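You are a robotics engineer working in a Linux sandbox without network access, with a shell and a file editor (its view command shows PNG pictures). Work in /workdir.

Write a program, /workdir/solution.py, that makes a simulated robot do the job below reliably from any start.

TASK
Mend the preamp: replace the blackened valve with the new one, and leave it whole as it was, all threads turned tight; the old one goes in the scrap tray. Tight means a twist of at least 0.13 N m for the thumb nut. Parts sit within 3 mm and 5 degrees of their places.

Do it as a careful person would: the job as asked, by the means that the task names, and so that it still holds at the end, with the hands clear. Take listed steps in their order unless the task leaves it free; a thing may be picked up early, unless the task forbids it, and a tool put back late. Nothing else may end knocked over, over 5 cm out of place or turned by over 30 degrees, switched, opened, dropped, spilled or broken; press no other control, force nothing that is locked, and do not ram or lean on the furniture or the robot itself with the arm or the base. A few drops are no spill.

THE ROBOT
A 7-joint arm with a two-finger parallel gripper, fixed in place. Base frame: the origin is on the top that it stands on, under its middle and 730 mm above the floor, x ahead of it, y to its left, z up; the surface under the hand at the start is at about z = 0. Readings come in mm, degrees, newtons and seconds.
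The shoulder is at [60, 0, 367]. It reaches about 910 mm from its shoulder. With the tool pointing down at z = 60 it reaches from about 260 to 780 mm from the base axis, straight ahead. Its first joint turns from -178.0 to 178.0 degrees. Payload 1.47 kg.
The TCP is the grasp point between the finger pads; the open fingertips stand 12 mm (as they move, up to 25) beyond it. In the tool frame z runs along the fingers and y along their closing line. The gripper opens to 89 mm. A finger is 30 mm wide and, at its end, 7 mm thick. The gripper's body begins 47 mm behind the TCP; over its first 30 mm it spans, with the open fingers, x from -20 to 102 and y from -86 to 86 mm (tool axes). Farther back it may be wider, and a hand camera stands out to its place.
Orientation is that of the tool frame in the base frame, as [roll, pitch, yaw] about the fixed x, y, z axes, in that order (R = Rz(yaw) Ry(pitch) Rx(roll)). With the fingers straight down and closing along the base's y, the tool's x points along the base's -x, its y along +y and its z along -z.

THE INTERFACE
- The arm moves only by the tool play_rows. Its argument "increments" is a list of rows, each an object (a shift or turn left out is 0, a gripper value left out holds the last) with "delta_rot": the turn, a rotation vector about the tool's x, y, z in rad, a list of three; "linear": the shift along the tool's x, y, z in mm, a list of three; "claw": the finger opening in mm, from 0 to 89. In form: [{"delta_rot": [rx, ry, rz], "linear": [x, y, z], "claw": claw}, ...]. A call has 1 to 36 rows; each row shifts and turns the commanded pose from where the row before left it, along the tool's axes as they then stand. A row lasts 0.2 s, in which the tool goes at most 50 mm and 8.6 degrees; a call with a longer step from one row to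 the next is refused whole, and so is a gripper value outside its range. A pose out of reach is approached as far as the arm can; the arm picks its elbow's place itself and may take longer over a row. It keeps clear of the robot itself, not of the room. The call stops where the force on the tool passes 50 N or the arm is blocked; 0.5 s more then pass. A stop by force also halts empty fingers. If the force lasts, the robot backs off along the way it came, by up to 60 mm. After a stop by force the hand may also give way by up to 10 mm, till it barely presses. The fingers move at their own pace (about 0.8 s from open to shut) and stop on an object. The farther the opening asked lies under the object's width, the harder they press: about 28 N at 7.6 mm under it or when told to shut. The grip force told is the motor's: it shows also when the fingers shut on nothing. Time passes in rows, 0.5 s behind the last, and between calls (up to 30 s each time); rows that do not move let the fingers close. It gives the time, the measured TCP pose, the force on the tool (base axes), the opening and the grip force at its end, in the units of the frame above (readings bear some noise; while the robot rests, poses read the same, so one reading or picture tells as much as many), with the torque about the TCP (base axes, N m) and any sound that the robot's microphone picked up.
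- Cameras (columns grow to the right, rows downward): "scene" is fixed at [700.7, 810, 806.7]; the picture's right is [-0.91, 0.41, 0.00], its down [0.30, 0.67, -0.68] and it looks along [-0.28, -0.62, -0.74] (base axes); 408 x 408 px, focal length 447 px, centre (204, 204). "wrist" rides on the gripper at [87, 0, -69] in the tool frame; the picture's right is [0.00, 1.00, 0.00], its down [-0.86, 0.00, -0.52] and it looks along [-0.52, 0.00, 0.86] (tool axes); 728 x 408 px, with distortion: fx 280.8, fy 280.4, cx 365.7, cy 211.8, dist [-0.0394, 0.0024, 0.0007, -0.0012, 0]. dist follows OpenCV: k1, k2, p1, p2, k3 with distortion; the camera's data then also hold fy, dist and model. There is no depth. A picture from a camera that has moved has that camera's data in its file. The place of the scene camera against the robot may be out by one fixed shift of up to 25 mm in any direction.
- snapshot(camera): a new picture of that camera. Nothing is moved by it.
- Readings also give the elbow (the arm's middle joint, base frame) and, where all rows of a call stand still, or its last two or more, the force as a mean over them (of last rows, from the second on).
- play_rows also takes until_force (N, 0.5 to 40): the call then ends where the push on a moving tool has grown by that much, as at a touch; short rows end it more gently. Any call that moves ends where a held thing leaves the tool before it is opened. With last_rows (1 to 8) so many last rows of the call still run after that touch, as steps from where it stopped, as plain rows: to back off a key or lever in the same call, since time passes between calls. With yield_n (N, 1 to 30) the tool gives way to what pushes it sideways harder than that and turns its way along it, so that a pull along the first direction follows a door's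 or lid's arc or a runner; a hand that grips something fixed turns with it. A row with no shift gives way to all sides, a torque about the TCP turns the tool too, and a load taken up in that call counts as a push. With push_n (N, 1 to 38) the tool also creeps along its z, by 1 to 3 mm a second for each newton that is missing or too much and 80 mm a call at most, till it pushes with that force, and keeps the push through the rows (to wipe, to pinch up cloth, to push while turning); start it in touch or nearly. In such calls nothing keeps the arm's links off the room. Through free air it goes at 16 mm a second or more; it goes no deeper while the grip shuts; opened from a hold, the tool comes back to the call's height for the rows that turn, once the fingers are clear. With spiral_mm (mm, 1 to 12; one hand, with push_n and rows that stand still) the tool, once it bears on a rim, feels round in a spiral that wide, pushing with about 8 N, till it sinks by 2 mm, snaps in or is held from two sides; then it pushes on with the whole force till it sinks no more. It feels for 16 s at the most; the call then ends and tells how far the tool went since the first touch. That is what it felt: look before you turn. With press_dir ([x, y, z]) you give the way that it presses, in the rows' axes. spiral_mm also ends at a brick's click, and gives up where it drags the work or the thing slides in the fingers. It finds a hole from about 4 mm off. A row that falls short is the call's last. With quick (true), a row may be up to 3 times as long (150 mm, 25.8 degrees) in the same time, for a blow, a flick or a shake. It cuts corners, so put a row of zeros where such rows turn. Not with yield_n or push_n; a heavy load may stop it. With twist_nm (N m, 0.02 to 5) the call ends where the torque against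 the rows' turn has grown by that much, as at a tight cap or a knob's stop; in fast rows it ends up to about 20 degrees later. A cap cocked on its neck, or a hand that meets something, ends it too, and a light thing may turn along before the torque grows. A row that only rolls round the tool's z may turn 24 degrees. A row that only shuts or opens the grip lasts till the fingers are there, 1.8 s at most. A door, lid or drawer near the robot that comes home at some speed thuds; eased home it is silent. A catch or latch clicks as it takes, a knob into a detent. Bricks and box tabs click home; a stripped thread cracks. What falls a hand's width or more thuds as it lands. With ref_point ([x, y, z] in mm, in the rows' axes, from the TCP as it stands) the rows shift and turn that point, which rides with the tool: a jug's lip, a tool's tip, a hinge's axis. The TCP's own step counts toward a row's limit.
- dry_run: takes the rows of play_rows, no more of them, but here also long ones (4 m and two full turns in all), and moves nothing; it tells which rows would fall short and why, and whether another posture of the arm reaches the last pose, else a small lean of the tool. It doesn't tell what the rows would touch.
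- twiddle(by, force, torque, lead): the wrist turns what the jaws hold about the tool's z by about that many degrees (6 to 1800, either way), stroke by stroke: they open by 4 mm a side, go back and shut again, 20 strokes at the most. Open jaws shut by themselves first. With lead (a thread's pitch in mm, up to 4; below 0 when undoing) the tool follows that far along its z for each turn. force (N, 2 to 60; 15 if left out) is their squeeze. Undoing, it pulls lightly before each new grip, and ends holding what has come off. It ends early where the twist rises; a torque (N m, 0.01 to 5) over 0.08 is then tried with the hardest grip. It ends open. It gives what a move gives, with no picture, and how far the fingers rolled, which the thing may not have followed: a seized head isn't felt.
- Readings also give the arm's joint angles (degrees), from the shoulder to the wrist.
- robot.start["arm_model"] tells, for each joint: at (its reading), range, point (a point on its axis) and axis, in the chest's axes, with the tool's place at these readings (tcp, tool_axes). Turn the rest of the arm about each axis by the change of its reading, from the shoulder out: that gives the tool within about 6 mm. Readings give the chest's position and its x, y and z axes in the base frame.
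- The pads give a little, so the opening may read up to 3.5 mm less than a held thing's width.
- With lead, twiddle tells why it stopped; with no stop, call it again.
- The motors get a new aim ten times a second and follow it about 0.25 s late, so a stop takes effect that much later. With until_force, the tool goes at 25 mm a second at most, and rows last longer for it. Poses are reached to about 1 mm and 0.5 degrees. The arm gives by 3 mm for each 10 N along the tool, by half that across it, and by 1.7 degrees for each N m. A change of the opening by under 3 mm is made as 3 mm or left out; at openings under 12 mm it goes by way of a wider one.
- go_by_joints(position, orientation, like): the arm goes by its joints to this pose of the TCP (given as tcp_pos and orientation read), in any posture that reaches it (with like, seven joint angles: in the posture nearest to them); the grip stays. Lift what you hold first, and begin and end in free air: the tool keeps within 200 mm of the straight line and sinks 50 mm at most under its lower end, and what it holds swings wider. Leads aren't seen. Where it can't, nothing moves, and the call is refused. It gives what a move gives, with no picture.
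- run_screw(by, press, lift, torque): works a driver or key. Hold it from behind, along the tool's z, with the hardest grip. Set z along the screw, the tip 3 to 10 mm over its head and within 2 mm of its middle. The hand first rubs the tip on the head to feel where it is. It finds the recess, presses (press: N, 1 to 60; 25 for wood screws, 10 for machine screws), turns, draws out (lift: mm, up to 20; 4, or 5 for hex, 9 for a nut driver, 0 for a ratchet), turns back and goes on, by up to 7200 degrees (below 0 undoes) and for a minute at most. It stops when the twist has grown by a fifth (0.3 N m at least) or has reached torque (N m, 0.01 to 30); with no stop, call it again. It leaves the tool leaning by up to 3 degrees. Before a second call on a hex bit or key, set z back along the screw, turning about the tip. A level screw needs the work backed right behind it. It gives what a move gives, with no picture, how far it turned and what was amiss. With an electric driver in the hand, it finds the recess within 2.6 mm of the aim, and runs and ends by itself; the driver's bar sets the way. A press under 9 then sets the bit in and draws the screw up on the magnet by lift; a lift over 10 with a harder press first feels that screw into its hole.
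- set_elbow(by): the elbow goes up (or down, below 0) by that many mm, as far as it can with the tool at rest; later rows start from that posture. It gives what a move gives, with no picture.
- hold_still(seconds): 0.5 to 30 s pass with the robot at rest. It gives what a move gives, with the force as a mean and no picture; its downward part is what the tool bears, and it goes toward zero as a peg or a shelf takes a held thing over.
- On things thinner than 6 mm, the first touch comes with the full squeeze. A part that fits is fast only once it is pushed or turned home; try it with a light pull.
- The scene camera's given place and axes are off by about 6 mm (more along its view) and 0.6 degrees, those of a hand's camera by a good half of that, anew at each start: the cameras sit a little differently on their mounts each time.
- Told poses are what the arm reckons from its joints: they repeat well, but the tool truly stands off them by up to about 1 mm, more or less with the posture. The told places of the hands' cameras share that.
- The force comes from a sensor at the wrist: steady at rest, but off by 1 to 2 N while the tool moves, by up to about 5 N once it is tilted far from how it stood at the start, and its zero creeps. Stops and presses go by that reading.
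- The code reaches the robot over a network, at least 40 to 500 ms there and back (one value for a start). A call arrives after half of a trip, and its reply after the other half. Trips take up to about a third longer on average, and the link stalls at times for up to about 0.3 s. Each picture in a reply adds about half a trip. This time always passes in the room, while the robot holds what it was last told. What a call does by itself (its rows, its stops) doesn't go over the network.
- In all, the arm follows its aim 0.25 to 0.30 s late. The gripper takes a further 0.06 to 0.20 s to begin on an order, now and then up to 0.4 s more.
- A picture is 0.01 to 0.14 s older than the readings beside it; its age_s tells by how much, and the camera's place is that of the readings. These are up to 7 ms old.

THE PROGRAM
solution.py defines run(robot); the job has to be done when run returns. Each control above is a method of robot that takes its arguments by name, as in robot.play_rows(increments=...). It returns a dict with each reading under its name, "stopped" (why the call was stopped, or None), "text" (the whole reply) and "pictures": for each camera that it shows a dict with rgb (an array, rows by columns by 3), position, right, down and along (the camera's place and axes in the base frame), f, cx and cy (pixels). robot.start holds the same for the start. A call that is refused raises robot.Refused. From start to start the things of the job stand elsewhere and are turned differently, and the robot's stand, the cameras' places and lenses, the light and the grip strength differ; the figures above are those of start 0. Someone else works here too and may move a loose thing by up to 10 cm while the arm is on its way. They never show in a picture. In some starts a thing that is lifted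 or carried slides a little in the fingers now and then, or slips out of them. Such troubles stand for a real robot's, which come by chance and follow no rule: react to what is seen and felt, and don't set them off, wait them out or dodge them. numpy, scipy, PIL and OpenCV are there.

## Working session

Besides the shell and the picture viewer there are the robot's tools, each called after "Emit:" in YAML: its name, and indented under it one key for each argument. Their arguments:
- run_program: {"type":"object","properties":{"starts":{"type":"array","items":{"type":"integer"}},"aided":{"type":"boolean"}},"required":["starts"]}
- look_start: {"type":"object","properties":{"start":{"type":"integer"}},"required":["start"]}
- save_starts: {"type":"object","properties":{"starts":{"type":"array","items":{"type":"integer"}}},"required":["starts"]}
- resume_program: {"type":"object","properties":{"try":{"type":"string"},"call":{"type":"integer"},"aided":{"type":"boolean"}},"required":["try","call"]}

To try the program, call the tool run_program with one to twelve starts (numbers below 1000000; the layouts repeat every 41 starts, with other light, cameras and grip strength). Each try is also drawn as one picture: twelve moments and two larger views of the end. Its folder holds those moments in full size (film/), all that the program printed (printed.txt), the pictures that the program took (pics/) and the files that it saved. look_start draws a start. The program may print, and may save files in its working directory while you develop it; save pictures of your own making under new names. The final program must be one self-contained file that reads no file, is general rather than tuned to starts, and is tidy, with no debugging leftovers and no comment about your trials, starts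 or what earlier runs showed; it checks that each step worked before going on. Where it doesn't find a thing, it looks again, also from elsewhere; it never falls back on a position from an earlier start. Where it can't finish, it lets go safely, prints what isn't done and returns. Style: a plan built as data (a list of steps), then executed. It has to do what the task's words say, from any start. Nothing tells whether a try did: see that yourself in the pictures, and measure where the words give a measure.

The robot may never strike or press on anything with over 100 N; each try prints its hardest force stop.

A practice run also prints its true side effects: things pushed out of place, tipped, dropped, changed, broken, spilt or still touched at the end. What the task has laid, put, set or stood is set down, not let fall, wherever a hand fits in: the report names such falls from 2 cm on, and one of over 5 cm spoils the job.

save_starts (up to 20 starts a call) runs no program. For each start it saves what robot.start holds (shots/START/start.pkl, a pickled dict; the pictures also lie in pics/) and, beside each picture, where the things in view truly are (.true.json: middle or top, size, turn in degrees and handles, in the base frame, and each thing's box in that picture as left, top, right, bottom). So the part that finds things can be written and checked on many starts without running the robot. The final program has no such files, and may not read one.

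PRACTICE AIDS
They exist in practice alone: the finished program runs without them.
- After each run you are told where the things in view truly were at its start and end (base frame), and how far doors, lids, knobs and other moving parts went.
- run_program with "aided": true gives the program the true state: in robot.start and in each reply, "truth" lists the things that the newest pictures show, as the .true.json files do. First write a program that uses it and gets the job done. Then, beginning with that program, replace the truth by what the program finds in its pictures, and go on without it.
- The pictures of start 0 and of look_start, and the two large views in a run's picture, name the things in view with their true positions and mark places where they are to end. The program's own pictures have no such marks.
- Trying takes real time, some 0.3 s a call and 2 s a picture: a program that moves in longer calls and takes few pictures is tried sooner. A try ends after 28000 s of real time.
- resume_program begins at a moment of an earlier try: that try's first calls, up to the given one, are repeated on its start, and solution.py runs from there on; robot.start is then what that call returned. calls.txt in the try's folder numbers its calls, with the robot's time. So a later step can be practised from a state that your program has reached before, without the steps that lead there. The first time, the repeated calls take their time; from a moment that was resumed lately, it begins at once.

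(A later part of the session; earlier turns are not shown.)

```bash
cd /workdir && cat src/40_job.py
```

```text
# -------------------------------------------------------------------- the job

NUT_GRIP, GUARD_GRIP, VALVE_GRIP = 27.5, 15.5, 54.0  # the TCP's height over each part's origin
TIGHT = 0.22  # N m
UPRIGHT_REACH = 715.0


class Job(Handler):
    """The steps of the job.  Each can be called again after it has failed."""

    drawn = 0 * UP

    def calibrate(self):
        """Fit the hand camera's place on its mount to four views of the preamp."""
        arm, bench, preamp = self.arm, self.bench, self.bench.preamp
        centre, first = preamp.pose.p * (1, 1, 0), (135, 155, 115)[len(self.shunned) % 3]
        self.travel(Pose(centre + UP * 240, downward(self.chain.bearing(centre) + first)), claw=50)
        views = [self.look()]
        for height in (180, 180, 240):
            arm.roll(90)
            arm.go(Pose(centre + UP * height, arm.aim.R))
            views.append(self.look())
        around, fits = np.arange(-150, 151, 6), []
        misses = sorted(product((0, 5, -5), (0, 5, -5), (0, 3, -3), (0, 7, -7, 14, -14)),
                        key=lambda miss: np.linalg.norm(vec(*miss) * (1, 1, 1.5, 0.5)))
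        for view in views:
            if bench.spot(preamp, Sight([view], bench.wood), grid(around, around, 0) + centre):
                guesses = [preamp.pose @ flat_pose((x, y), yaw, z) for x, y, yaw, z in misses]
                fits.append((view, *best_fit([view], preamp.model, guesses, OFF_BENCH)))
        if not fits:
            preamp.missed = True
            raise Failed("the preamp isn't where it was")
        best = max(match for *_, match in fits)
        clear, poses, _ = zip(*(entry for entry in fits if entry[2] > best - 0.13))
        pose, _ = fit(clear, preamp.model, flat_pose(poses[0].p, poses[0].yaw), spans=(2, 3, 2, 2), singly=poses)
        preamp.pose, match = fit(views, preamp.model, pose, spans=(3, 2, 2, 1.5, 1.5), singly=[pose] * len(views))
        if match <= 0.7:
            arm.mount[:] = 0
            raise Failed("the pictures of the preamp don't agree")

    # Bringing the preamp within reach

    def slide_preamp(self, shift):
        """Slide the preamp over the bench by its guard, bearing some of its weight so that it doesn't dig in."""
        arm, bench = self.arm, self.bench
        grips = grips_from_above(GUARD_GRIP, (0, 180))
        ends = [(bench.home(bench.guard) @ grip).shifted(shift) for _, grip in grips]
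        grip = self.approach(bench.guard, grips, self.rate(ends, bench.guard.opening, but=[bench.preamp]))
        if grip is None:
            raise Failed("the guard is out of reach")
        self.close_on(bench.guard, grip)
        self.go(grip.raised(3.5))
        arrived = not self.touch(grip.raised(3.5).shifted(shift), force=30, step=3)
        slid = (arm.pose.p - grip.p) * (1, 1, 0)
        bench.preamp.pose, self.drawn = bench.preamp.pose.shifted(slid), self.drawn + slid
        self.go(grip.shifted(slid))
        arm.grip(bench.guard.opening)
        self.go(arm.aim.raised(HOVER))
        self.confirm(bench.preamp, self.look())
        if not arrived:
            raise Failed("the preamp doesn't slide as it should")

    def draw_near(self):
        """Slide the preamp toward the robot if the hand can't stand upright over both nuts."""
        bench = self.bench
        studs = np.array([bench.home(nut).p for nut in bench.nuts])
        if self.chain.radius(studs).max() < UPRIGHT_REACH:
            return
        shifts = np.vstack([circle(length, 0, 24) for length in range(10, 130, 8)])
        beyond = np.maximum(self.chain.radius(studs + shifts[:, None]).max(1) - (UPRIGHT_REACH - 12), 0)
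        chassis = bench.preamp.pose(Model().box(-98, 98, -37, 73, 10, 10).skin(12))
        room = np.min([bench.distance(chassis + share * shifts[:, None], but=[bench.preamp]).min(1)
                       for share in (0.5, 1)], 0)
        costs = beyond / 4 + np.linalg.norm(shifts, axis=1) / 30 + 8 * np.maximum(1 - room / 25, 0) ** 2
        self.slide_preamp(shifts[costs.argmin()])

    def slide_back(self):
        if np.linalg.norm(self.drawn) > 10:
            self.slide_preamp(-self.drawn)

    # Thumb nuts

    def stroke(self, nut):
        """The two ends of the widest clear turn of the hand over a nut, as azimuths from its bearing."""
        centre = self.bench.home(nut).p + UP * NUT_GRIP
        offsets = np.arange(-150, 151, 15)
        poses = [Pose(centre, downward(self.chain.bearing(centre) + offset)) for offset in offsets]
        clear = (self.clearance(poses, nut.opening, but=[self.bench.preamp]) > 12) & (self.chain.solve(poses)[1] > 0.05)
        labels, _ = ndimage.label(clear)
        widest = offsets[labels == 1 + np.bincount(labels, minlength=2)[1:].argmax()]
        if len(widest) < 4:
            raise Failed(f"there is no room to turn the {nut.name}")
        return widest[0], widest[-1]

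    def nut_grip(self, nut, offset):
        """The grip on a nut on its stud, in its home, with the hand at an azimuth from its bearing."""
        home = self.bench.home(nut)
        angle = self.chain.bearing(home.p) + offset - home.yaw
        return Pose(UP * (NUT_GRIP + nut.undone * PITCH / 360), downward(angle))

    def straddle(self, nut):
        """Bring the open jaws round a nut on its stud; return the ends of their stroke."""
        grip = self.approach(nut, [(0, self.nut_grip(nut, np.mean(self.stroke(nut))))])
        if grip is None:
            raise Failed(f"the {nut.name} is out of reach")
        self.come_down(nut, grip)
        return self.stroke(nut)

    def roll_to(self, nut, offset):
        """Roll the open jaws round a nut to an azimuth from its bearing."""
        aim = self.arm.aim
        self.arm.roll(wrap(azimuth(aim.R[:, 0]) - self.chain.bearing(aim.p)) - offset)
        self.arm.settle(self.bench.home(nut) @ self.nut_grip(nut, offset))

    def unscrew(self, nut):
        """Undo a nut and lift it off its stud."""
        arm = self.arm
        first, last = self.straddle(nut)
        span = last - first
        for _ in range(int(1.6 * THREAD / span)):
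            self.roll_to(nut, first)
            self.shut_on(nut)
            rise = min(span, THREAD - nut.undone)
            if not arm.roll(-span, -rise * PITCH / 360):
                raise Failed(f"the {nut.name} won't turn")
            nut.undone += rise
            if nut.undone > THREAD - 50:
                seat, before = arm.aim, arm.force[2]
                arm.go(seat.raised(4), step=2, rest=2)
                if arm.force[2] > before - 4:
                    self.hold(nut, arm.pose @ Pose(vec(0, 0, NUT_GRIP), turn("x", 180)))
                    self.go(seat.raised(8), step=2)
                    self.go(seat.raised(30), step=10)
                    return
                arm.go(seat)
            arm.grip(nut.opening)
        raise Failed(f"the {nut.name} doesn't come off")

    def remove_nut(self, nut):
        if nut.fitted:
            self.unscrew(nut)
        self.put_aside()

    def screw_down(self, nut):
        """Run a nut down its thread and turn it tight."""
        arm = self.arm
        first, last = self.straddle(nut)
        span = last - first
        for _ in range(int(1.6 * THREAD / span)):
            self.roll_to(nut, last)
            self.shut_on(nut)
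            if nut.undone > THREAD - 700:
                arm.go(arm.aim.raised(-1.2))
            drop = min(span, nut.undone)
            snug = not arm.roll(span, drop * PITCH / 360, twist_nm=0.1)
            arm.grip(nut.opening)
            if snug:
                break
            nut.undone -= drop
        else:
            raise Failed(f"the {nut.name} doesn't take its thread")
        self.roll_to(nut, (first + last) / 2)
        if not any(arm.twiddle(40, TIGHT) for _ in range(3)):
            raise Failed(f"the {nut.name} doesn't get tight")
        arm.grip(nut.opening)
        arm.go(arm.aim.raised(HOVER))

    def fit_nut(self, nut):
        bench = self.bench
        if not nut.fitted:
            self.fetch(nut, grips_from_above(NUT_GRIP, AROUND))
            bearing = self.chain.bearing(bench.home(nut).p)
            across = sorted(wrap(bench.preamp.pose.yaw + vec(90, -90) - bearing), key=abs)
            self.line_up(nut, STUD_TOP - GUARD_TOP, bearing + np.clip(across, *self.stroke(nut)))
            self.sink(nut, STUD_TOP - GUARD_TOP, 3.5)
            nut.undone = THREAD
            self.let_go(nut)
        self.screw_down(nut)
        nut.undone = np.clip(self.height_over_home(nut) * 360 / PITCH, 0, THREAD)
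        if nut.undone > THREAD / 2:
            self.unscrew(nut)
            raise Failed(f"the {nut.name} bound before it was down")

    # Taking parts out of the preamp and seating them in it

    def lift_out(self, part, grips, height, force):
        """Grip a fitted part and draw it straight up."""
        grip = self.approach(part, grips)
        if grip is None:
            raise Failed(f"the {part.name} is out of reach")
        self.close_on(part, grip)
        home = self.bench.home(part)
        if self.arm.touch(grip.raised(height), force) and not self.arm.lost:
            self.arm.go(grip)
            raise Failed(f"the {part.name} is stuck")
        self.hold(part, home.raised(height))
        self.check_held()
        self.go(grip.raised(height + 25))

    def seating_costs(self, part, grips, floor):
        """What it costs to seat a part with each of some grips on it, for which its origin is this high."""
        poses = [self.bench.home(part) @ grip.raised(-floor) for _, grip in grips]
        return self.rate(poses, part.opening, but=[self.bench.preamp])

    def fitting(self, part, height=0.0):
        """The tool pose that has the held part at a height over its home."""
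        return self.bench.home(part).raised(height) @ self.bench.grasp.inv()

    def line_up(self, part, rim, azimuths=()):
        """Bring the held part just over the rim of its home; a round one with the hand at one of some azimuths.

        It is first set on the rim a little aside: the height felt there lets a picture tell just how it is held.
        """
        arm, bench = self.arm, self.bench
        spins = [azimuth(self.fitting(part).R[:, 0]) - angle for angle in azimuths] or [0]
        grasps = [bench.grasp @ flat_pose(0 * UP, spin) for spin in spins]
        costs = self.rate([bench.home(part) @ grasp.inv() for grasp in grasps], part.opening, but=[bench.preamp])
        if np.isinf(costs.min()):
            raise Failed(f"the place of the {part.name} is out of reach")
        bench.grasp = grasps[(costs + 0.2 * np.arange(len(costs))).argmin()]
        for _ in range(3):
            before = bench.preamp.pose
            self.travel(self.fitting(part, rim + 25))
            view = self.look()
            self.check_grasp(view)
            self.confirm(bench.preamp, view)
            if np.linalg.norm(bench.preamp.pose.p - before.p) < 12:
                break
        for offset in (3.5, -4.5) if part is bench.guard else (2.2, -3):
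            aside = self.fitting(part, rim).shifted(offset * arm.aim.R[:, 1])
            self.go(aside.raised(10), step=5)
            if self.touch(aside.raised(-5)) and arm.pose.p[2] > aside.p[2] - 3.4:
                self.check_grasp(self.look(), bench.home(part).p[2] + rim)
                self.go(arm.aim.raised(3))
                return
            self.go(aside.raised(10), step=5)
        raise Failed(f"the {part.name} meets no rim")

    def sink(self, part, rim, enough):
        """Lower a part that is lined up till it has sunk enough below the rim, lifting it for each new try."""
        arm, bench = self.arm, self.bench
        threaded, idle = part in bench.nuts, arm.force[2]
        for attempt, miss in enumerate([*np.zeros((3, 3)), *circle(0.7, 0, 5), *circle(1.4, 0, 6)]):
            goal = self.fitting(part, rim).shifted(miss)
            arm.settle(goal.raised(3))
            self.touch(goal.raised(-enough - 7), force=4)
            if 0.5 < goal.p[2] - arm.pose.p[2] < enough:
                self.touch(goal.raised(-enough - 7), force=8)
            if threaded and attempt and goal.p[2] - arm.pose.p[2] < 2:
                arm.press(8, spiral_mm=3)
                self.check_held()
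            sunk = goal.p[2] - arm.pose.p[2]
            if sunk > enough:
                return
            view = self.look()
            if sunk < 0.5:
                self.check_grasp(view, bench.home(part).p[2] + rim)
            if attempt:
                self.confirm(bench.preamp, view)
            self.go(arm.aim.raised(3 + max(sunk, 0)))
            if threaded and arm.force[2] < idle - 4.5:  # It has caught its thread after all.
                return self.go(arm.aim.raised(-3))
        raise Failed(f"the {part.name} doesn't go into its place")

    def let_go(self, part):
        """Leave the held part fitted."""
        self.release()
        self.bench.set_fitted(part, True)

    def height_over_home(self, part):
        """How far a fitted part stands over its home, as seen from where the hand is."""
        view = self.look()
        self.confirm(self.bench.preamp, view)
        home = self.bench.home(part)
        pose, match = best_fit([view], part.model, [home.raised(z) for z in (0, 2.5, 5)], AT_HOME)
        if match < 0.5:
            raise Failed(f"the {part.name} is not to be seen in its place")
        return pose.p[2] - home.p[2]

    # The guard

    def remove_guard(self):
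        if self.bench.guard.fitted:
            self.lift_out(self.bench.guard, grips_from_above(GUARD_GRIP, (0, 180)), 16, 12)
        self.put_aside()

    def fit_guard(self):
        guard = self.bench.guard
        if not guard.fitted:
            grips = grips_from_above(GUARD_HEIGHT + GUARD_GRIP, (0, 180))
            self.fetch(guard, grips, self.seating_costs(guard, grips, GUARD_HEIGHT))
            self.line_up(guard, GUARD_RIM)
            self.sink(guard, GUARD_RIM, GUARD_RIM - 2)
            self.let_go(guard)

    # The valves

    def tell_valves_apart(self):
        """See which of the two fitted valves is the blackened one, from as many sides as that takes."""
        bench = self.bench
        sockets = [Pose(vec(SOCKET * side, 0, SOCKET_TOP)) for side in (-1, 1)]
        for angle in (-90, 90, -45, 135):
            self.travel(bench.preamp.place @ Pose(UP * 160 - 30 * heading(angle), downward(angle)), claw=80)
            view = self.look()
            self.confirm(bench.preamp, view)
            signs = np.subtract(*(soundness(view, bench.preamp.pose @ socket) for socket in sockets))
            if abs(np.sign(signs).sum()) == 2 and np.abs(signs).min() > 0.08:
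                bench.old.home = bench.new.home = sockets[int(signs[0] > 0)]
                return
        raise Failed("the two valves look alike")

    def pull_old_valve(self):
        if self.bench.old.fitted:
            self.lift_out(self.bench.old, grips_from_above(VALVE_GRIP, (0, 180, 20, 160, -20, 200)), 22, 30)

    def scrap_old_valve(self):
        """Lay the old valve in the tray, as flat as the hand can, and see that it lies there."""
        bench, old = self.bench, self.bench.old
        if old not in bench.parts:
            return
        if bench.held is not old:
            self.seize(old)
        self.inspect(bench.tray)
        tray = bench.tray.pose
        turns = [downward(tray.yaw + angle, lean) for angle in AROUND for lean in range(0, 66, 5)]
        poses = [self.resting(tray.p, axes, TRAY_FLOOR) for axes in turns]
        across, _, slope = np.array([(pose @ bench.grasp).R[:, 2] @ tray.R for pose in poses]).T
        costs = self.rate(poses, old.opening, way=UP * HOVER) + 3 * slope ** 2 + 2 * across ** 2
        if np.isinf(costs.min()):
            raise Failed("the scrap tray is out of reach")
        goal = poses[costs.argmin()]
        self.travel(goal.raised(HOVER))
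        self.set_down(goal)
        bench.note_scrapped(self.inspect(bench.tray))
        if old in bench.parts:
            raise Failed("the blackened valve doesn't lie in the tray")

    def stand_up(self, valve):
        """Stand a valve on its pins, so that it can be gripped from above."""
        self.inspect(valve)
        if valve.posture is not STANDING:
            self.fetch(valve, low_grips(valve, (42,), 180 + vec(0, 10, -10, 20, -20, 30, -30), (55, 60, 51), (0,)))
            self.check_grasp(self.look())
            self.put_aside()

    def find_stripe(self, valve):
        """The azimuth of a standing valve's stripe, from a view that faces it."""
        centre = valve.pose.p * (1, 1, 0) + UP * (PIN + VALVE_GRIP + HOVER)
        bearing, offset = self.chain.bearing(centre), 0.0
        for _ in range(7):
            self.travel(Pose(centre, downward(bearing + np.clip(offset, -155, 155))), claw=valve.opening)
            view = self.look()
            self.confirm(valve, view)
            if valve.posture is not STANDING:
                raise Failed(f"the {valve.name} has fallen over")
            centre = vec(*valve.pose.p[:2], centre[2])
            angle = stripe_angle(view, valve.pose)
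            if angle is None:
                offset = wrap(offset + 75)
                continue
            stripe = valve.pose.yaw + angle - 90
            if abs(wrap(stripe - azimuth(view.camera.p - centre))) < 30:
                return stripe
            offset = wrap(stripe - bearing)
        raise Failed(f"the stripe on the {valve.name} is not to be seen")

    def fit_new_valve(self):
        """Grip the standing valve with its stripe in the camera's sight, and put it in with that toward the mark."""
        bench, new = self.bench, self.bench.new
        self.stand_up(new)
        new.pose = stood = flat_pose(new.pose.p, self.find_stripe(new) + 90, PIN)
        offsets = vec(40, -40, 50, -50, 60, -60)
        grips = grips_from_above(PIN + VALVE_GRIP, offsets - 90)
        self.fetch(new, grips, self.seating_costs(new, grips, PIN) + np.abs(offsets) / 20)
        view = self.look()
        self.check_grasp(view)
        angle = stripe_angle(view, view.tool @ bench.grasp)
        if np.linalg.norm(new.pose.p - stood.p) > 5 or abs(angle or 0) > 10:
            raise Failed("the new valve has been turned since its stripe was seen")
        if abs(angle or 0) > 2.5:
            bench.grasp = bench.grasp @ flat_pose(0 * UP, 0.6 * angle)
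        for _ in range(3):
            self.line_up(new, PIN)
            self.sink(new, PIN, 0.7)
            if self.push_home(new):
                return self.let_go(new)
            self.go(self.arm.aim.raised(PIN + 8), step=3)
        raise Failed("the new valve doesn't go home")

    def push_home(self, valve):
        """Push a valve whose pins are at their holes, turning it as they twist it; tell whether it snapped home."""
        arm, bench = self.arm, self.bench
        forces, idle = [14, 22, 30, 30], arm.moment[2]
        for _ in range(9):
            snapped, torque = arm.press(forces[0], yield_n=2)
            if snapped:
                return True
            self.check_held()
            pins, twist = (arm.pose @ bench.grasp)(-UP * PIN / 2), torque - idle
            sunk = PIN + self.fitting(valve).p[2] - arm.pose.p[2]
            if not (forces[0] - 10) / 8 < sunk < PIN + 8:
                break
            if abs(twist) > 0.07:
                spin = 1.5 * np.sign(twist) if sunk < 5 else np.clip(4 * twist, -1, 1)
                bench.grasp = bench.grasp @ flat_pose(0 * UP, -spin)
            if abs(twist) <= (0.07 if sunk < 5 else 0.12):
                forces.pop(0)
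            if not forces:
                break
            self.go(self.fitting(valve).shifted(pins - bench.home(valve)(-UP * PIN / 2)))
        return False

    # Ending and recovering

    def look_over(self):
        """See that the preamp is whole and that the old valve lies in the tray, and leave the hand clear."""
        if not self.bench.tray_is_filled(self.inspect(self.bench.tray)):
            raise Failed("the blackened valve doesn't lie in the tray")
        self.inspect(self.bench.preamp)
        self.go(self.chain.overhead(self.arm.aim, 330))

    def get_clear(self):
        """Get the hand away from whatever it is at."""
        arm = self.arm
        arm.aim = arm.pose
        if not self.bench.held and arm.gap < 70:
            arm.grip(max(arm.gap + 14, 30))
        if arm.aim.p[2] < CRUISE - HOVER:
            self.touch(arm.aim.backed(HOVER), force=15, step=5)

    def recover(self):
        """After a failure: take a fresh look, and set on the bench whatever is held or has fallen badly."""
        self.shunned.append(self.headed_for)
        self.get_clear()
        self.survey()
        self.put_aside()
        for part in self.bench.loose():
            astray = part.posture is NUT_ON_EDGE or part.width and part.place.p[2] > 0
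            if astray and not self.bench.note_fallen_home(part):
                self.seize(part)
                self.put_aside()

    def give_up(self):
        """Leave the hand empty and clear, lowering what it holds onto whatever is below if there is no better place."""
        with suppress(Failed):
            self.get_clear()
            self.put_aside()
        with suppress(Failed):
            if self.bench.held and self.touch(self.arm.aim.raised(15 - self.arm.aim.p[2]), step=5):
                self.release()
            self.go(self.chain.overhead(self.arm.aim, 330))


# ------------------------------------------------------------------- the plan

TRIES = 6


def make_plan(job):
    """The steps in their order: what each is called, what does it, and on what."""
    left, right = job.bench.nuts
    return [
        ("find the things on the bench", job.survey),
        ("calibrate the hand camera", job.calibrate),
        ("bring the preamp within reach", job.draw_near),
        ("take off the left thumb nut", job.remove_nut, left),
        ("take off the right thumb nut", job.remove_nut, right),
        ("take off the guard", job.remove_guard),
        ("tell which valve is blackened", job.tell_valves_apart),
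        ("pull the blackened valve", job.pull_old_valve),
        ("lay the blackened valve in the scrap tray", job.scrap_old_valve),
        ("fit the new valve", job.fit_new_valve),
        ("put the guard back", job.fit_guard),
        ("screw on the left thumb nut", job.fit_nut, left),
        ("screw on the right thumb nut", job.fit_nut, right),
        ("slide the preamp back", job.slide_back),
        ("look the work over", job.look_over),
    ]


def carry_out(job, name, action, *arguments):
    """Do a step, recovering and trying again if it fails; tell whether it worked."""
    for attempt in range(TRIES):
        try:
            if attempt:
                job.recover()
            action(*arguments)
            return True
        except Failed as trouble:
            print(f"Trying to {name}: {trouble}.")
    return False


def run(robot):
    job = Job(robot)
    plan = make_plan(job)
    for number, step in enumerate(plan):
        if not carry_out(job, *step):
            job.give_up()
            print("Not done: " + "; ".join(name for name, *_ in plan[number:]) + ".")
            return
    print("The preamp is mended.")
```

```bash
cd /workdir && cat src/30_hand.py
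```

```text
# ------------------------------------------------------------------- handling

HOVER, CRUISE = 45.0, 230.0
AROUND = np.arange(0, 360, 15.0)

# Rounds of views over the bench: bearing from the mat's, radius, lean and height.
SURVEYS = (((25, 420, 30, 390), (5, 570, 20, 390), (-15, 420, 30, 390), (5, 380, 5, 390)),
           ((-10, 640, 25, 330), (25, 640, 25, 330), (45, 430, 15, 390), (-35, 430, 15, 390)))


def grips_from_above(height, azimuths):
    return [(0.0, Pose(UP * height, downward(angle))) for angle in azimuths]


def low_grips(part, stations, azimuths, leans, rolls):
    """Grips, at some stations along a low part's x, with which the hand just clears the bench."""
    hands = np.vstack([hand_skin(gap) for gap in (part.width, part.opening)])
    grips = []
    for station, angle, lean, roll in product(stations, azimuths, leans, rolls):
        axes = turn("z", angle) @ turn("x", roll) @ downward(0, lean)
        pose = Pose(vec(station, 0, 0) - axes @ vec(-6 * np.sign(lean), 0, 15), axes)
        skew = 0 if part.posture is NUT_FLAT else wrap(2 * angle) / 2
        cost = (skew / 25) ** 2 + (roll / 12) ** 2 + ((station - stations[0]) / 35) ** 2 + abs(lean - leans[0]) / 60
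        grips.append((cost, pose.raised(2.5 - pose(hands)[:, 2].min())))
    return grips


class Handler:
    """Looking, travelling, picking up and setting down."""

    def __init__(self, robot):
        self.arm, self.bench = Arm(robot), Bench()
        self.chain = self.arm.chain
        self.headed_for, self.shunned = self.arm.aim, []
        self.bearing = self.mat_bearing(View(robot.start["pictures"]["scene"]))

    # Looking

    def look(self):
        view = self.arm.look()
        if self.bench.held:
            view.blinds.append((self.bench.held.model, view.tool @ self.bench.grasp))
        return view

    def mat_bearing(self, view):
        """The bearing of the cutting mat, round which the job lies; None if the view doesn't show it."""
        points = view.at_height(np.argwhere(green_pixels(view))[:, ::-1], 0.0)
        points = points[self.chain.radius(points) < 950]
        return self.chain.bearing(np.median(points, 0)) if len(points) > 1000 else None

    def view_from_above(self, bearing, radius, lean, height):
        pose = Pose(self.chain.foot + heading(bearing) * radius + UP * height, downward(bearing, lean))
        self.arm.swing(pose, self.chain.solve([pose])[0][0])
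        return self.look()

    def survey(self):
        """Find all loose things and map the bench, from as many places as that takes."""
        arm, bench = self.arm, self.bench
        arm.go(self.chain.overhead(arm.aim, 330), claw=None if bench.held else 0)
        start = self.chain.bearing(arm.aim.p)
        for offset in (0, -60, 60, -120, 120):
            if self.bearing is None:
                self.bearing = self.mat_bearing(self.view_from_above(np.clip(start + offset, -170, 170), 430, 30, 390))
        if self.bearing is None:
            raise Failed("the cutting mat is not to be seen")
        span = np.arange(-1000, 1000, 6)
        spots = grid(span, span, 0)
        spots = spots[(np.abs(self.chain.radius(spots) - 570) < 380) &
                      (unit(spots - self.chain.foot) @ heading(self.bearing + 5) > 0.25)]
        views, unseen = [], bench.loose()
        for places in SURVEYS:
            views += [self.view_from_above(self.bearing + offset, *place) for offset, *place in places]
            bench.wood = wood_hues(views)
            if bench.wood is None:
                continue
            sight = Sight(views, bench.wood)
            unseen = [part for part in unseen if not (part.pose and bench.confirm(part, sight, spots))]
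            if bench.tray not in unseen:
                bench.note_scrapped(sight)
            if all([self.hunt(part, sight, spots) for part in bench.loose() if part.missed]):
                bench.ground = Ground(sight, bench.things(), bench.ground)
                return
        self.bearing = None if bench.wood is None else self.bearing
        raise Failed("can't find the " + ", the ".join(part.name for part in bench.loose() if part.missed))

    def hunt(self, part, sight, spots):
        """Find a missing part by its colours; one that may have fallen, by close looks at its likely places."""
        bench, last = self.bench, (part.pose, part.posture)
        if not (part.width and bench.ground):
            return bench.spot(part, sight, spots)
        likely = [(place @ posture.offset, posture)
                  for posture, place in bench.sightings(part, part.postures, sight, spots)[:3]]
        for (part.pose, part.posture), sides in zip([last, *likely], (5, 2, 2, 2)):
            if self.look_around(part, sides):
                return True
        part.pose, part.posture = last
        return False

    def look_around(self, part, sides):
        """Look closely, from some sides, round the place where a part is thought to be; tell whether it is there."""
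        centre = part.pose.p * (1, 1, 0) + UP * DECK
        poses = [Pose(centre, downward(self.chain.bearing(centre) + angle, lean)).backed(CRUISE - 20)
                 for angle, lean in ((0, 0), (90, 15), (-90, 15), (150, 0), (-150, 0), (0, 30), (180, 30))]
        for index in np.flatnonzero(self.rate(poses, self.arm.gap, self.load(), way=0 * UP) < np.inf)[:sides]:
            self.travel(poses[index])
            if self.bench.confirm(part, Sight([self.look()], self.bench.wood)):
                return True
        return False

    def confirm(self, part, view):
        if not self.bench.confirm(part, Sight([view], self.bench.wood)):
            part.missed = True
            raise Failed(f"the {part.name} isn't where it was")

    def inspect(self, part):
        """Look down on a loose part, past whatever is held, bring its pose up to date and return the sight."""
        arm, bench = self.arm, self.bench
        skin = part.pose(part.model.skin(20))
        turns = list(product(np.arange(-150, 181, 30), (0, 25)))
        middle, facing = part.pose(part.model.middle), azimuth(arm.aim.R[:, 0])
        poses = [Pose(middle, downward(facing + angle, lean)).backed(CRUISE - 20) for angle, lean in turns]
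        hidden = [sum(model.hides(other.local(pose(arm.camera.p)), other.local(skin)).mean()
                      for model, other in bench.things([part, bench.tray])) for pose in poses]
        costs = self.rate(poses, arm.gap, self.load(), way=0 * UP) + np.abs(turns) @ (0.002, 0.015) + 3 * vec(*hidden)
        self.travel(poses[costs.argmin()])
        view = self.look()
        self.confirm(part, view)
        return Sight([view], bench.wood)

    def check_grasp(self, view, height=None):
        """Bring the held part's place in the jaws up to date, at the height that it is felt to have; it may slide."""
        bench, axes = self.bench, view.tool.R
        held, slides, slack = view.tool @ bench.grasp, (0, 4, -4, 8, -8), IN_JAWS
        if height is not None:
            held, slack = held.raised(height - held.p[2]), slack * (1, 1, 0.01, 1, 1, 1)
        pose, match = fit([view], bench.held.model, held, slack, axes=axes)
        if match < 0.85:
            shifts = sorted(product(slides, (0,), slides if height is None else (0,)), key=np.linalg.norm)[1:]
            slid = best_fit([view], bench.held.model, [held.shifted(axes @ shift) for shift in shifts], slack, axes)
            pose, match = slid if slid[1] > match + 0.1 else (pose, match)
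        if match < 0.45:
            raise Failed(f"the {bench.held.name} doesn't sit well in the jaws")
        bench.grasp = view.tool.inv() @ pose

    def check_held(self):
        """Make sure that what should be in the jaws still is."""
        part = self.bench.held
        if part and (self.arm.gap < part.width - 6 or self.arm.lost):
            part.lay(self.arm.pose @ self.bench.grasp)
            part.missed, self.bench.held = True, None
            raise Failed(f"the {part.name} slipped out of the jaws")

    # Travelling

    def clearance(self, poses, gap, load=None, but=()):
        """For each tool pose, how far the hand and its load (points in the tool frame) are from obstacles."""
        hand = hand_skin(gap)
        skin = hand if load is None else np.vstack([hand, load])
        points = np.array([pose(skin) for pose in poses])
        gaps = [self.bench.distance(points, but), 10 * points[:, :len(hand), 2]]
        rims = np.vstack([pose(model.rims) for model, pose in self.bench.things(but)] + [-1000 * UP])
        rims = np.array([pose.local(rims) for pose in poses])
        return np.hstack(gaps + [solid.distance(rims) for solid in hand_bulk(gap)]).min(1)

    def rate(self, poses, gap, load=None, but=(), way=None):
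        """What it costs to come down to each tool pose: much near obstacles and limits, endless beyond them."""
        joints, ease = self.chain.solve(poses)
        costs, able = np.full(len(poses), np.inf), np.flatnonzero(ease > 0.08)
        if len(able):
            near = [poses[i] for i in able]
            hover = [pose.backed(HOVER) if way is None else pose.shifted(way) for pose in near]
            high = [self.chain.overhead(pose, CRUISE) for pose in hover]
            between = [Pose((a.p + b.p) / 2, a.R) for a, b in zip(hover, high)]
            room = np.min([self.clearance(stage, gap, load, but) for stage in (near, hover, between, high)], 0)
            ease = np.min([ease[able], self.chain.solve(hover)[1], self.chain.solve(high)[1]], 0)
            cost = 3 * np.maximum(1 - room / 22, 0) ** 2 + 3 * np.maximum(1 - ease / 0.6, 0) ** 2
            cost += np.abs(joints[able] - self.arm.joints).max(1) / 1000
            for bad in self.shunned:
                cost += [2 * (np.linalg.norm(pose.p - bad.p) < 40 and np.linalg.norm(pose.R - bad.R) < 0.4)
                         for pose in hover]
            costs[able] = np.where((room > 2.4) & (ease > 0.08), cost, np.inf)
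        return costs

    def load(self):
        return self.bench.grasp(self.bench.held.model.skin(15)) if self.bench.held else None

    def travel(self, goal, claw=None):
        """Go to a pose by way of a height at which nothing is in the way."""
        arm, chain = self.arm, self.chain
        self.headed_for, gap = goal, max(arm.gap, claw or 0)
        for height in (CRUISE - 50, CRUISE, 310, 390):
            start, end = chain.overhead(arm.aim, height), chain.overhead(goal, height)
            first = chain.descend(start.p[None], start.R[None], arm.joints[None])[0][0]
            last = chain.solve([end])[0][0]
            places, axes, _ = chain.forward(np.linspace(first, last, 24))
            if self.clearance(list(map(Pose, places, axes)), gap, self.load()).min() > 30:
                break
        if start.p[2] > arm.aim.p[2]:
            self.go(start)
        try:
            arm.swing(end, last)
        finally:
            self.check_held()
        if claw and abs(claw - arm.gap) > 2:
            arm.grip(claw)
        if np.linalg.norm(goal.p - end.p) > 0 and self.touch(goal, force=10, step=5):
            raise Failed("the hand met something on its way down")

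    def go(self, *goals, **options):
        try:
            self.arm.go(*goals, **options)
        finally:
            self.check_held()

    def touch(self, goal, force=3.0, step=2.0):
        touched = self.arm.touch(goal, force, step)
        self.check_held()
        return touched

    # Picking up

    def approach(self, part, grips, also=0, limit=np.inf):
        """Hover over the best of some grips on a part, and return it; None if none of them will do.

        grips are (cost, tool pose) in the part's level frame, or in its home if it is fitted.
        The part is looked at from there, and followed if it isn't where it was.
        """
        bench = self.bench
        watched = bench.preamp if part.fitted else part

        def frame_now():
            return bench.home(part) if part.fitted else part.place

        for _ in range(4):
            before, posture = frame_now(), part.posture
            poses = [before @ grip for _, grip in grips]
            costs = np.array([cost for cost, _ in grips]) + self.rate(poses, part.opening, but=[watched]) + also
            if costs.min() >= limit:
                return None
            grip = grips[costs.argmin()][1]
            self.travel((before @ grip).backed(HOVER), claw=part.opening)
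            self.confirm(watched, self.look())
            after = frame_now()
            if part.posture is not posture:
                raise Failed(f"the {part.name} doesn't lie as it did")
            if np.linalg.norm(after.p - before.p) < 12 and abs(wrap(after.yaw - before.yaw)) < 10:
                return after @ grip
            if not part.fitted:
                self.inspect(part)
        raise Failed(f"the {part.name} keeps moving")

    def come_down(self, part, grip):
        """Go from a hover to the grip on a part."""
        self.go(grip.backed(HOVER - 12))
        if self.touch(grip, force=6, step=4):
            self.go(grip.backed(HOVER))
            raise Failed(f"the fingers met something at the {part.name}")

    def shut_on(self, part):
        self.arm.grip(0)
        askew = 4 * (part.posture in (LYING, NUT_ON_EDGE) and not part.fitted)
        if not -5 < self.arm.gap - part.width < 3.5 + askew:
            raise Failed(f"the jaws missed the {part.name}")

    def close_on(self, part, grip):
        self.come_down(part, grip)
        self.shut_on(part)

    def hold(self, part, pose):
        """Note that a part, which was at a pose, is now held, centred and squared by the jaws."""
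        grasp = self.arm.pose.inv() @ pose
        axis = grasp.R[:, 2]
        waist = grasp.p + axis * ((vec(0, 0, 15) - grasp.p) @ axis)
        square = frame(axis * (1, 0, 1), grasp.R[:, 0]) @ grasp.R.T
        self.bench.held = part
        self.bench.grasp = Pose(waist * (1, 0, 1) + square @ (grasp.p - waist), square @ grasp.R)
        self.bench.set_fitted(part, False)

    def pick_up(self, part, grips, also=0, limit=np.inf):
        """Pick up a loose part; tell whether any of the grips would do."""
        grip = self.approach(part, grips, also, limit)
        if grip is None:
            return False
        self.close_on(part, grip)
        self.hold(part, part.pose)
        self.go(grip.raised(10), step=5)
        self.go(grip.backed(HOVER))
        return True

    def seize(self, part):
        """Pick up a loose part in any way."""
        leans = (0, 18, -18, 35, -35, 50, 62)
        skews = [end + skew for end in (0, 180) for skew in range(-45, 46, 15)]
        if part.posture is NUT_FLAT:
            grips = [(cost + abs(aside) / 15, grip @ Pose(vec(aside, 0, 0)))
                     for cost, grip in low_grips(part, (0,), AROUND, leans, (0,)) for aside in (0, 9)
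                     if not aside or grip.tilt > 179]
        elif part.posture is NUT_ON_EDGE:
            grips = [(2 * cost, grip @ Pose(vec(8 * (grip.tilt > 179), 0, 0)))
                     for cost, grip in low_grips(part, (0,), skews[1:6] + skews[8:13], (62, 56, 50, 0), (0,))]
        elif part.posture is GUARD_FLAT:
            grips = low_grips(part, (0, 25, -25, 45, -45, 65, -65), (0, 180), leans, (0,))
        elif part.posture is STANDING:
            grips = [(abs(lean) / 40, Pose(UP * 48, downward(angle, lean)).backed(18))
                     for angle, lean in product(AROUND, leans[:5])]
        else:
            grips = low_grips(part, (42,), skews, leans, (0, 10, -10, 20, -20))
        costs, poses = vec(*(cost for cost, _ in grips)), [part.place @ grip for _, grip in grips]
        wide, narrow = ((costs + self.rate(poses, part.width + spare, but=[part])).min() for spare in (WIDE, NARROW))
        part.spare_opening = NARROW if narrow + 0.9 < wide else WIDE
        try:
            if not self.pick_up(part, grips):
                raise Failed(f"the {part.name} lies out of reach")
        finally:
            part.spare_opening = WIDE

    def fetch(self, part, grips, also=0):
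        """Pick up a loose part by one of some grips; if it lies badly for all of them, first lay it elsewhere."""
        costs = np.array([cost for cost, _ in grips]) + also
        if self.pick_up(part, grips, also, limit=costs.min() + 2):
            return
        self.seize(part)
        self.put_aside(grips[costs.argmin()][1])
        if not self.pick_up(part, grips, also):
            raise Failed(f"the {part.name} lies out of reach")

    # Setting down

    def resting(self, spot, axes, floor=0.0):
        """The tool pose with these axes at which the held part just rests on a floor, with its middle over a spot."""
        load = self.load() @ axes.T
        middle = (load.min(0) + load.max(0)) / 2
        return Pose(vec(spot[0] - middle[0], spot[1] - middle[1], floor - load[:, 2].min()), axes)

    def free_places(self, turns):
        """Costs and tool poses, each with one of these axes, that set the held part on bare bench, the best first."""
        bench, opening = self.bench, self.bench.held.opening
        span = np.arange(-900, 900, 18)
        spots = grid(span, span, 0)
        spots = spots[(bench.ground.room_at(spots) > 20) & (np.abs(self.chain.radius(spots) - 490) < 180)]
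        fingers = grid((-15, 15), (-opening / 2 - 8, opening / 2 + 8), 20)
        ways = np.linspace(self.arm.aim.p * (1, 1, 0), spots, 24)
        over_things = np.maximum(bench.distance(ways + UP * 5) < 12, 0.12).mean(0)
        carrying, places = over_things * np.linalg.norm(ways[-1] - ways[0], axis=1) / 120, []
        for axes in turns:
            over = self.resting(0 * UP, axes)
            feet = spots[:, None] + over(np.vstack([self.load()[::3], fingers])) * (1, 1, 0) + UP * 5
            room = np.minimum(bench.ground.room_at(feet), bench.distance(feet)).min(1)
            costs = 4 * np.maximum(1 - room / 40, 0) ** 2 + carrying
            if bench.new in bench.loose():
                costs += np.maximum(1 - np.linalg.norm(feet - bench.new.pose.p, axis=2).min(1) / 130, 0)
            places += [(cost, over.shifted(spot)) for cost, spot in zip(costs[room > 6], spots[room > 6])]
        return sorted(places, key=lambda entry: entry[0])

    def best_place(self, turns, posture, next_grip):
        """The free place that is easiest to set the held part on, and to take it from by a next grip."""
        part, places, best = self.bench.held, self.free_places(turns), (np.inf, None)
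        for first in range(0, len(places), 200):
            costs, poses = zip(*places[first:first + 200])
            if costs[0] + 0.4 > best[0]:
                break
            costs = costs + self.rate(poses, part.opening, self.load(), way=UP * HOVER)
            if next_grip:
                costs += self.rate([posture.place(pose @ self.bench.grasp) @ next_grip for pose in poses], part.opening)
            best = min(best, (costs.min(), poses[costs.argmin()]), key=lambda entry: entry[0])
        if np.isinf(best[0]):
            raise Failed(f"there is no room to set the {part.name} down")
        return best[1]

    def release(self):
        """Let go of the held part where it rests, and draw back from it."""
        arm, bench = self.arm, self.bench
        self.go(arm.aim.raised(0.5))
        part, bench.held = bench.held, None
        part.lay(arm.pose @ bench.grasp)
        arm.grip(part.opening)
        arm.go(arm.aim.backed(HOVER), step=15)

    def set_down(self, goal):
        """Lower the held part from above a tool pose till it rests, and let go of it."""
        if self.touch(goal.raised(9), force=5, step=5) or not self.touch(goal.raised(-9)):
            self.go(goal.raised(HOVER))
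            raise Failed(f"the {self.bench.held.name} doesn't come to rest where it should")
        self.release()

    def put_aside(self, next_grip=None):
        """Set whatever is held on the bare bench, if need be where a next grip on it is easy."""
        bench, part = self.bench, self.bench.held
        if not part:
            return
        posture, axes = part.postures[0], bench.grasp.R.T
        if part.posture is NUT_ON_EDGE:
            # Tipped by some 60 degrees from how it was gripped, it settles on its face.
            axes = downward(0, 0 if abs(bench.grasp.R[2, 2]) > 0.4 else 62)
        elif STANDING in part.postures:
            if -bench.grasp.R[2, 2] > np.cos(np.radians(45)):
                posture = STANDING
            else:
                axes = frame(vec(1, 0, 0), UP) @ frame(bench.grasp.R[:, 2], -UP).T
        goal = self.best_place([turn("z", angle) @ axes for angle in AROUND], posture, next_grip)
        self.travel(goal.raised(HOVER))
        harmless = (*BENCH, "shaded mat") + ("black",) * (part is bench.guard)
        like, seen = Sight([self.look()], bench.wood).each(harmless, goal(self.load()) * (1, 1, 0))
        if (seen - like).sum() > 0.5 * seen.sum() + 3:
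            raise Failed(f"the place for the {part.name} isn't free")
        self.set_down(goal)
```

```bash
cd /workdir && cat src/16_bench.py src/14_ground.py
```

```text
WIDE, NARROW = 16.0, 9.0  # how much wider than a part the jaws open, as a rule and in a tight place


@dataclass(eq=False)
class Part:
    """A thing of the job.  It is fitted at its home in the preamp, held, or loose at its pose."""
    name: str
    model: Model
    postures: list
    width: float = 0.0
    home: Pose = None
    fitted: bool = False
    pose: Pose = None
    posture: Posture = None
    undone: float = 0.0
    missed: bool = True
    spare_opening: float = WIDE

    @property
    def opening(self):
        """How far the jaws open for it."""
        return self.width + self.spare_opening

    @property
    def place(self):
        return self.posture.place(self.pose)

    def posture_at(self, tilt):
        """The posture into which it settles from a tilt."""
        return min(self.postures, key=lambda posture: abs(posture.offset.tilt - min(tilt, 180 - tilt)))

    def lay(self, pose):
        """Note that it lies on the bench under a pose."""
        self.posture = self.posture_at(pose.tilt)
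        place = self.posture.place(pose)
        self.pose = flat_pose(place.p, place.yaw) @ self.posture.offset


class Bench:
    """What is known of the things on the bench and in the hand."""

    def __init__(self):
        self.preamp = Part("preamp", None, [])
        self.tray = Part("scrap tray", tray_model(), [TRAY_FLAT])
        self.guard = Part("guard", guard_model(), [GUARD_FLAT], 44, Pose(UP * GUARD_TOP), True)
        self.nuts = [Part(f"{name} thumb nut", nut_model(), [NUT_FLAT, NUT_ON_EDGE], 19,
                          Pose(vec(x, 0, GUARD_TOP)), True) for name, x in (("left", -STUD), ("right", STUD))]
        self.old = Part("blackened valve", valve_model(50.2, 13.4), [LYING, STANDING], 27.6, None, True)
        self.new = Part("new valve", valve_model(46.0, 12.0), [LYING, STANDING], 27.6)
        self.parts = [self.preamp, self.tray, self.guard, *self.nuts, self.old, self.new]
        self.held = self.grasp = self.wood = self.ground = None
        self.set_fitted(self.guard, True)

    def set_fitted(self, part, fitted):
        """Note that a part is in the preamp or out of it, which changes the preamp's shape."""
        part.fitted, part.missed = fitted, False
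        empty = [] if self.old.fitted or self.new.fitted else [np.sign(self.old.home.p[0])]
        nuts = [np.sign(nut.home.p[0]) for nut in self.nuts if nut.fitted]
        self.preamp.model = preamp_model(self.guard.fitted, nuts, empty)
        self.preamp.postures = [preamp_posture(self.guard.fitted)]

    def home(self, part):
        """Where a part sits when it is fitted."""
        return flat_pose(self.preamp.pose(part.home.p), self.preamp.pose.yaw, self.preamp.pose(part.home.p)[2])

    def loose(self):
        return [part for part in self.parts if not part.fitted and part is not self.held]

    def note_scrapped(self, sight):
        """If the old valve is loose and something of its size is seen in the tray, count it as part of the tray."""
        if self.old in self.loose() and self.tray_is_filled(sight):
            self.parts.remove(self.old)
            self.tray.model = tray_model().box(-30, 30, -52, 52, 0, TRAY_FLOOR + 2 * BASE_RADIUS)

    def note_fallen_home(self, part):
        """Count a nut or the guard as fitted if it has fallen onto its studs; tell whether it has."""
        if part.posture in (GUARD_FLAT, NUT_FLAT):
            *aside, height = part.pose.p - self.home(part).p
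            if np.linalg.norm(aside) < 3.5 and -4 < height < (3 if part is self.guard else 8):
                part.undone = np.clip(height * 360 / PITCH, 0, THREAD)
                self.set_fitted(part, True)
        return part.fitted

    def tray_is_filled(self, sight):
        inside = grid(np.arange(-36, 37, 4), np.arange(-56, 57, 4), TRAY_FLOOR + BASE_RADIUS)
        red, seen = sight.each(("red",), self.tray.pose(inside))
        return (seen - red > 0.8).sum() > 0.12 * max(seen.sum(), len(inside))

    def things(self, but=()):
        return [(part.model, part.pose) for part in self.loose() if part.pose is not None and part not in but]

    def distance(self, points, but=()):
        """How far points lie from all obstacles but some parts."""
        return np.min([self.ground.distance(points)] +
                      [model.distance(pose.local(points)) for model, pose in self.things(but)], 0)

    def shows(self, part, pose, sight):
        """Whether a part at this pose would stand clear of the other things, and be in sight past them."""
        core = pose((part.model.skin(20) + part.model.middle) / 2)
        things = self.things([part, self.old] if part is self.tray else [part])
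        if any((model.distance(other.local(core)) < 1).mean() > 0.25 for model, other in things):
            return False
        hidden = [[model.hides(other.local(view.camera.p), other.local(core), grow=1) for model, other in things]
                  for view in sight.views]
        return not things or np.any(hidden, 1).mean(1).min() < 0.7

    def supports(self, part, spots):
        """Some spots on the bench; for a part that may have been dropped, also those on top of other things."""
        levels = [spots]
        for model, pose in self.things([part]) if part.width and part.pose else []:
            x, y, _ = pose.local(spots).T
            levels += [spots[(x > low[0]) & (x < high[0]) & (y > low[1]) & (y < high[1])] + UP * pose(high)[2]
                       for low, high in model.boxes]
        return np.vstack(levels)

    def sightings(self, part, postures, sight, spots):
        """The postures and level frames that a part's colours suggest at some spots, the likeliest first."""
        found, spots = [], self.supports(part, spots)
        for posture in postures:
            for score, place in sight.search(posture.looks, spots, posture.turns):
                if score > 0.5 and self.shows(part, place @ posture.offset, sight):
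                    if part.pose:
                        score -= min(np.linalg.norm((part.pose.p - place.p)[:2]), 100) / 1000
                        if part in (self.guard, self.tray) and place.R[:, 0] @ part.pose.R[:, 0] < 0:
                            place = place @ flat_pose(0 * UP, 180)
                        if posture.slack is ROUND_ON_BENCH:
                            place = Pose(place.p, turn("z", part.pose.yaw))
                    found.append((score, posture, place))
        return [entry[1:] for entry in sorted(found, key=lambda entry: -entry[0])]

    def spot(self, part, sight, spots):
        """Look for a loose part, in its usual posture, at some spots by its colours; tell whether it is there."""
        for posture, place in self.sightings(part, part.postures[:1], sight, spots):
            part.pose, part.posture, part.missed = place @ posture.offset, posture, False
            return True
        return False

    def guesses(self, part, sight, spots):
        """How a loose part may lie, as posture, slack and poses: as it did, back on its home, or at other spots."""
        yield part.posture, part.posture.slack, [part.place @ part.posture.offset]
        if part.home and np.linalg.norm((self.home(part).p - part.pose.p)[:2]) < 40:
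            yield part.posture_at(0), NEAR_HOME, [self.home(part).raised(z) for z in (4, 8, 12, 0)]
        if spots is None:
            around = np.arange(-140, 141, 4)
            spots = grid(around, around, 0) + part.pose.p * (1, 1, 0)
        for posture, place in self.sightings(part, part.postures, sight, spots):
            yield posture, posture.slack, [place @ flat_pose((x, y), yaw) @ posture.offset
                                           for y, x, yaw in product((0, 3, -3), (0, 4, -4, 8, -8), posture.yaws)]

    def confirm(self, part, sight, spots=None):
        """Bring a loose part's pose up to date by its edges; tell whether it is near there, or at one of some spots."""
        best, found, enough = 0.55, None, 0.75 if part is self.preamp else 0.9
        for posture, slack, poses in self.guesses(part, sight, spots):
            pose, match = best_fit(sight.views, part.model, poses, slack)
            for pitch in posture.repeats if slack is not NEAR_HOME else ():
                other = fit(sight.views, part.model, pose @ Pose(vec(pitch, 0, 0)), slack)
                pose, match = other if other[1] > match + 0.04 else (pose, match)
            match -= np.clip((np.linalg.norm((pose.p - part.pose.p)[:2]) - 110) / 1000, 0, 0.15)
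            if match > best and (slack is NEAR_HOME or self.shows(part, pose, sight)):
                best, found = match, (pose, posture)
            if best > enough:
                break
            enough = 0.75
        if found:
            part.pose, part.posture, part.missed = *found, False
        return found is not None


# ------------------------------------------------------------------ the bench

class Ground:
    """A map of the bench: where it is bare, and how high whatever else stands on it may be.

    What the views don't show is taken from the map before, or else counts as cluttered.
    """

    CELL, SIZE, WORKING_ROOM = 5.0, 440, 200.0
    LEVELS = (0, 25, 55, 80, 110, 140, 170, 200, 235, 275)

    def __init__(self, sight, things, before=None):
        axis = (np.arange(self.SIZE) - self.SIZE / 2) * self.CELL
        self.cells = grid(axis, axis, 0)
        like = {name: self.mapped(sight.each((name,), self.cells)[0] > 0.4).any(0)
                for name in ("wood", "mat", "cloth", "beech", "paper")}
        seen = self.mapped(sight.each(("wood",), self.cells)[1] > 0.5)
        hidden = self.mapped(np.array([self.hidden(view, things) for view in sight.views]))
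        shown = (seen & ~hidden).any(0)
        clutter = ~(like["wood"] | like["mat"] | like["cloth"]) & (shown | ~seen.any(0))
        if before:
            like = {name: np.where(shown, like[name], before.like[name]) for name in like}
            clutter = np.where(shown, clutter, before.clutter)
        self.like, self.clutter = like, clutter
        clutter = ndimage.binary_opening(clutter, np.ones((3, 3)))
        bulky = ndimage.binary_opening(clutter & ~like["beech"], np.ones((6, 6)))
        stand = self.mapped((np.abs(self.cells[:, 0] + 12) < 190) & (np.abs(self.cells[:, 1]) < 178))
        self.heights = np.max([25.0 * clutter, 55.0 * bulky, 110.0 * stand], 0)

        # Leaflets lean back from one side of the mat, and the bench's working room lies across from them.
        # The floor looks like the bench's wood, so elsewhere the bench counts only as far as things stand on it.
        mat = self.cells[self.largest(like["mat"]).ravel()]
        middle, (length, width), angle = cv2.minAreaRect(mat[:, :2].astype(np.float32))
        feet = np.vstack([mat] + [pose(model.skin(60)) for model, pose in things])
        sides, reaches = [], np.zeros(4)
        for quarter, (ahead, aside) in enumerate([(length, width), (width, length)] * 2):
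            side = flat_pose(middle, angle + 90 * quarter) @ Pose(vec(ahead / 2, 0, 0))
            beyond, along, _ = self.mapped(side.local(self.cells).T)
            abreast = np.abs(along) < aside / 2 - 30
            sides.append(beyond)
            reaches[quarter] = max(reaches[quarter], side.local(feet)[:, 0].max() + 20)
            if (like["paper"] & clutter)[abreast & (np.abs(beyond - 150) < 150)].mean() > 0.25:
                foot = min((d for d in range(-80, 0, 5) if clutter[abreast & (np.abs(beyond - d) < 5)].mean() > 0.45),
                           default=0)
                slope = np.clip(1.45 * (beyond - foot) + 10, 0, 270)
                self.heights = np.maximum(self.heights, (abreast | clutter) * slope)
                reaches[quarter - 2] = max(reaches[quarter - 2], self.WORKING_ROOM)
        on_bench = np.all(np.array(sides) < reaches[:, None, None], 0)
        self.gaps = np.array([self.distances(self.heights > level) for level in self.LEVELS[:-1]])
        surface = ndimage.binary_closing(like["wood"] | like["mat"], np.ones((3, 3)))
        self.room = self.distances(~(surface & on_bench & (self.heights == 0)))

    def mapped(self, values):
        return values.reshape(*values.shape[:-1], self.SIZE, self.SIZE)

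    def index(self, points):
        index = np.round(points[..., :2] / self.CELL + self.SIZE / 2).astype(int).clip(0, self.SIZE - 1)
        return index[..., 0], index[..., 1]

    def distances(self, region):
        """For each cell, how far it lies from a region."""
        return cv2.distanceTransform((~region).astype(np.uint8), cv2.DIST_L2, 5).clip(0, 1e3) * self.CELL

    def hidden(self, view, things):
        """Which cells the view can't see for the things."""
        hidden = np.zeros(len(self.cells), bool)
        for model, pose in things:
            near = np.linalg.norm(self.cells - pose.p, axis=1) < 350
            hidden[near] |= model.hides(pose.local(view.camera.p), pose.local(self.cells[near]), grow=10)
        return hidden

    @staticmethod
    def largest(region):
        """The largest piece of a region, with its thin lines filled in."""
        solid = ndimage.binary_closing(ndimage.binary_opening(region, np.ones((3, 3))), iterations=2)
        labels, count = ndimage.label(solid)
        if not count:
            raise Failed("the mat is not to be seen")
        return labels == 1 + np.bincount(labels.ravel())[1:].argmax()

    def distance(self, points):
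        """How far each point lies from whatever stands on the bench."""
        index = self.index(points)
        return np.min([np.hypot(gaps[index], np.maximum(points[..., 2] - top, 0))
                       for gaps, top in zip(self.gaps, self.LEVELS[1:])], 0)

    def room_at(self, points):
        """How far the bare bench stretches round each point."""
        return self.room[self.index(points)]
```

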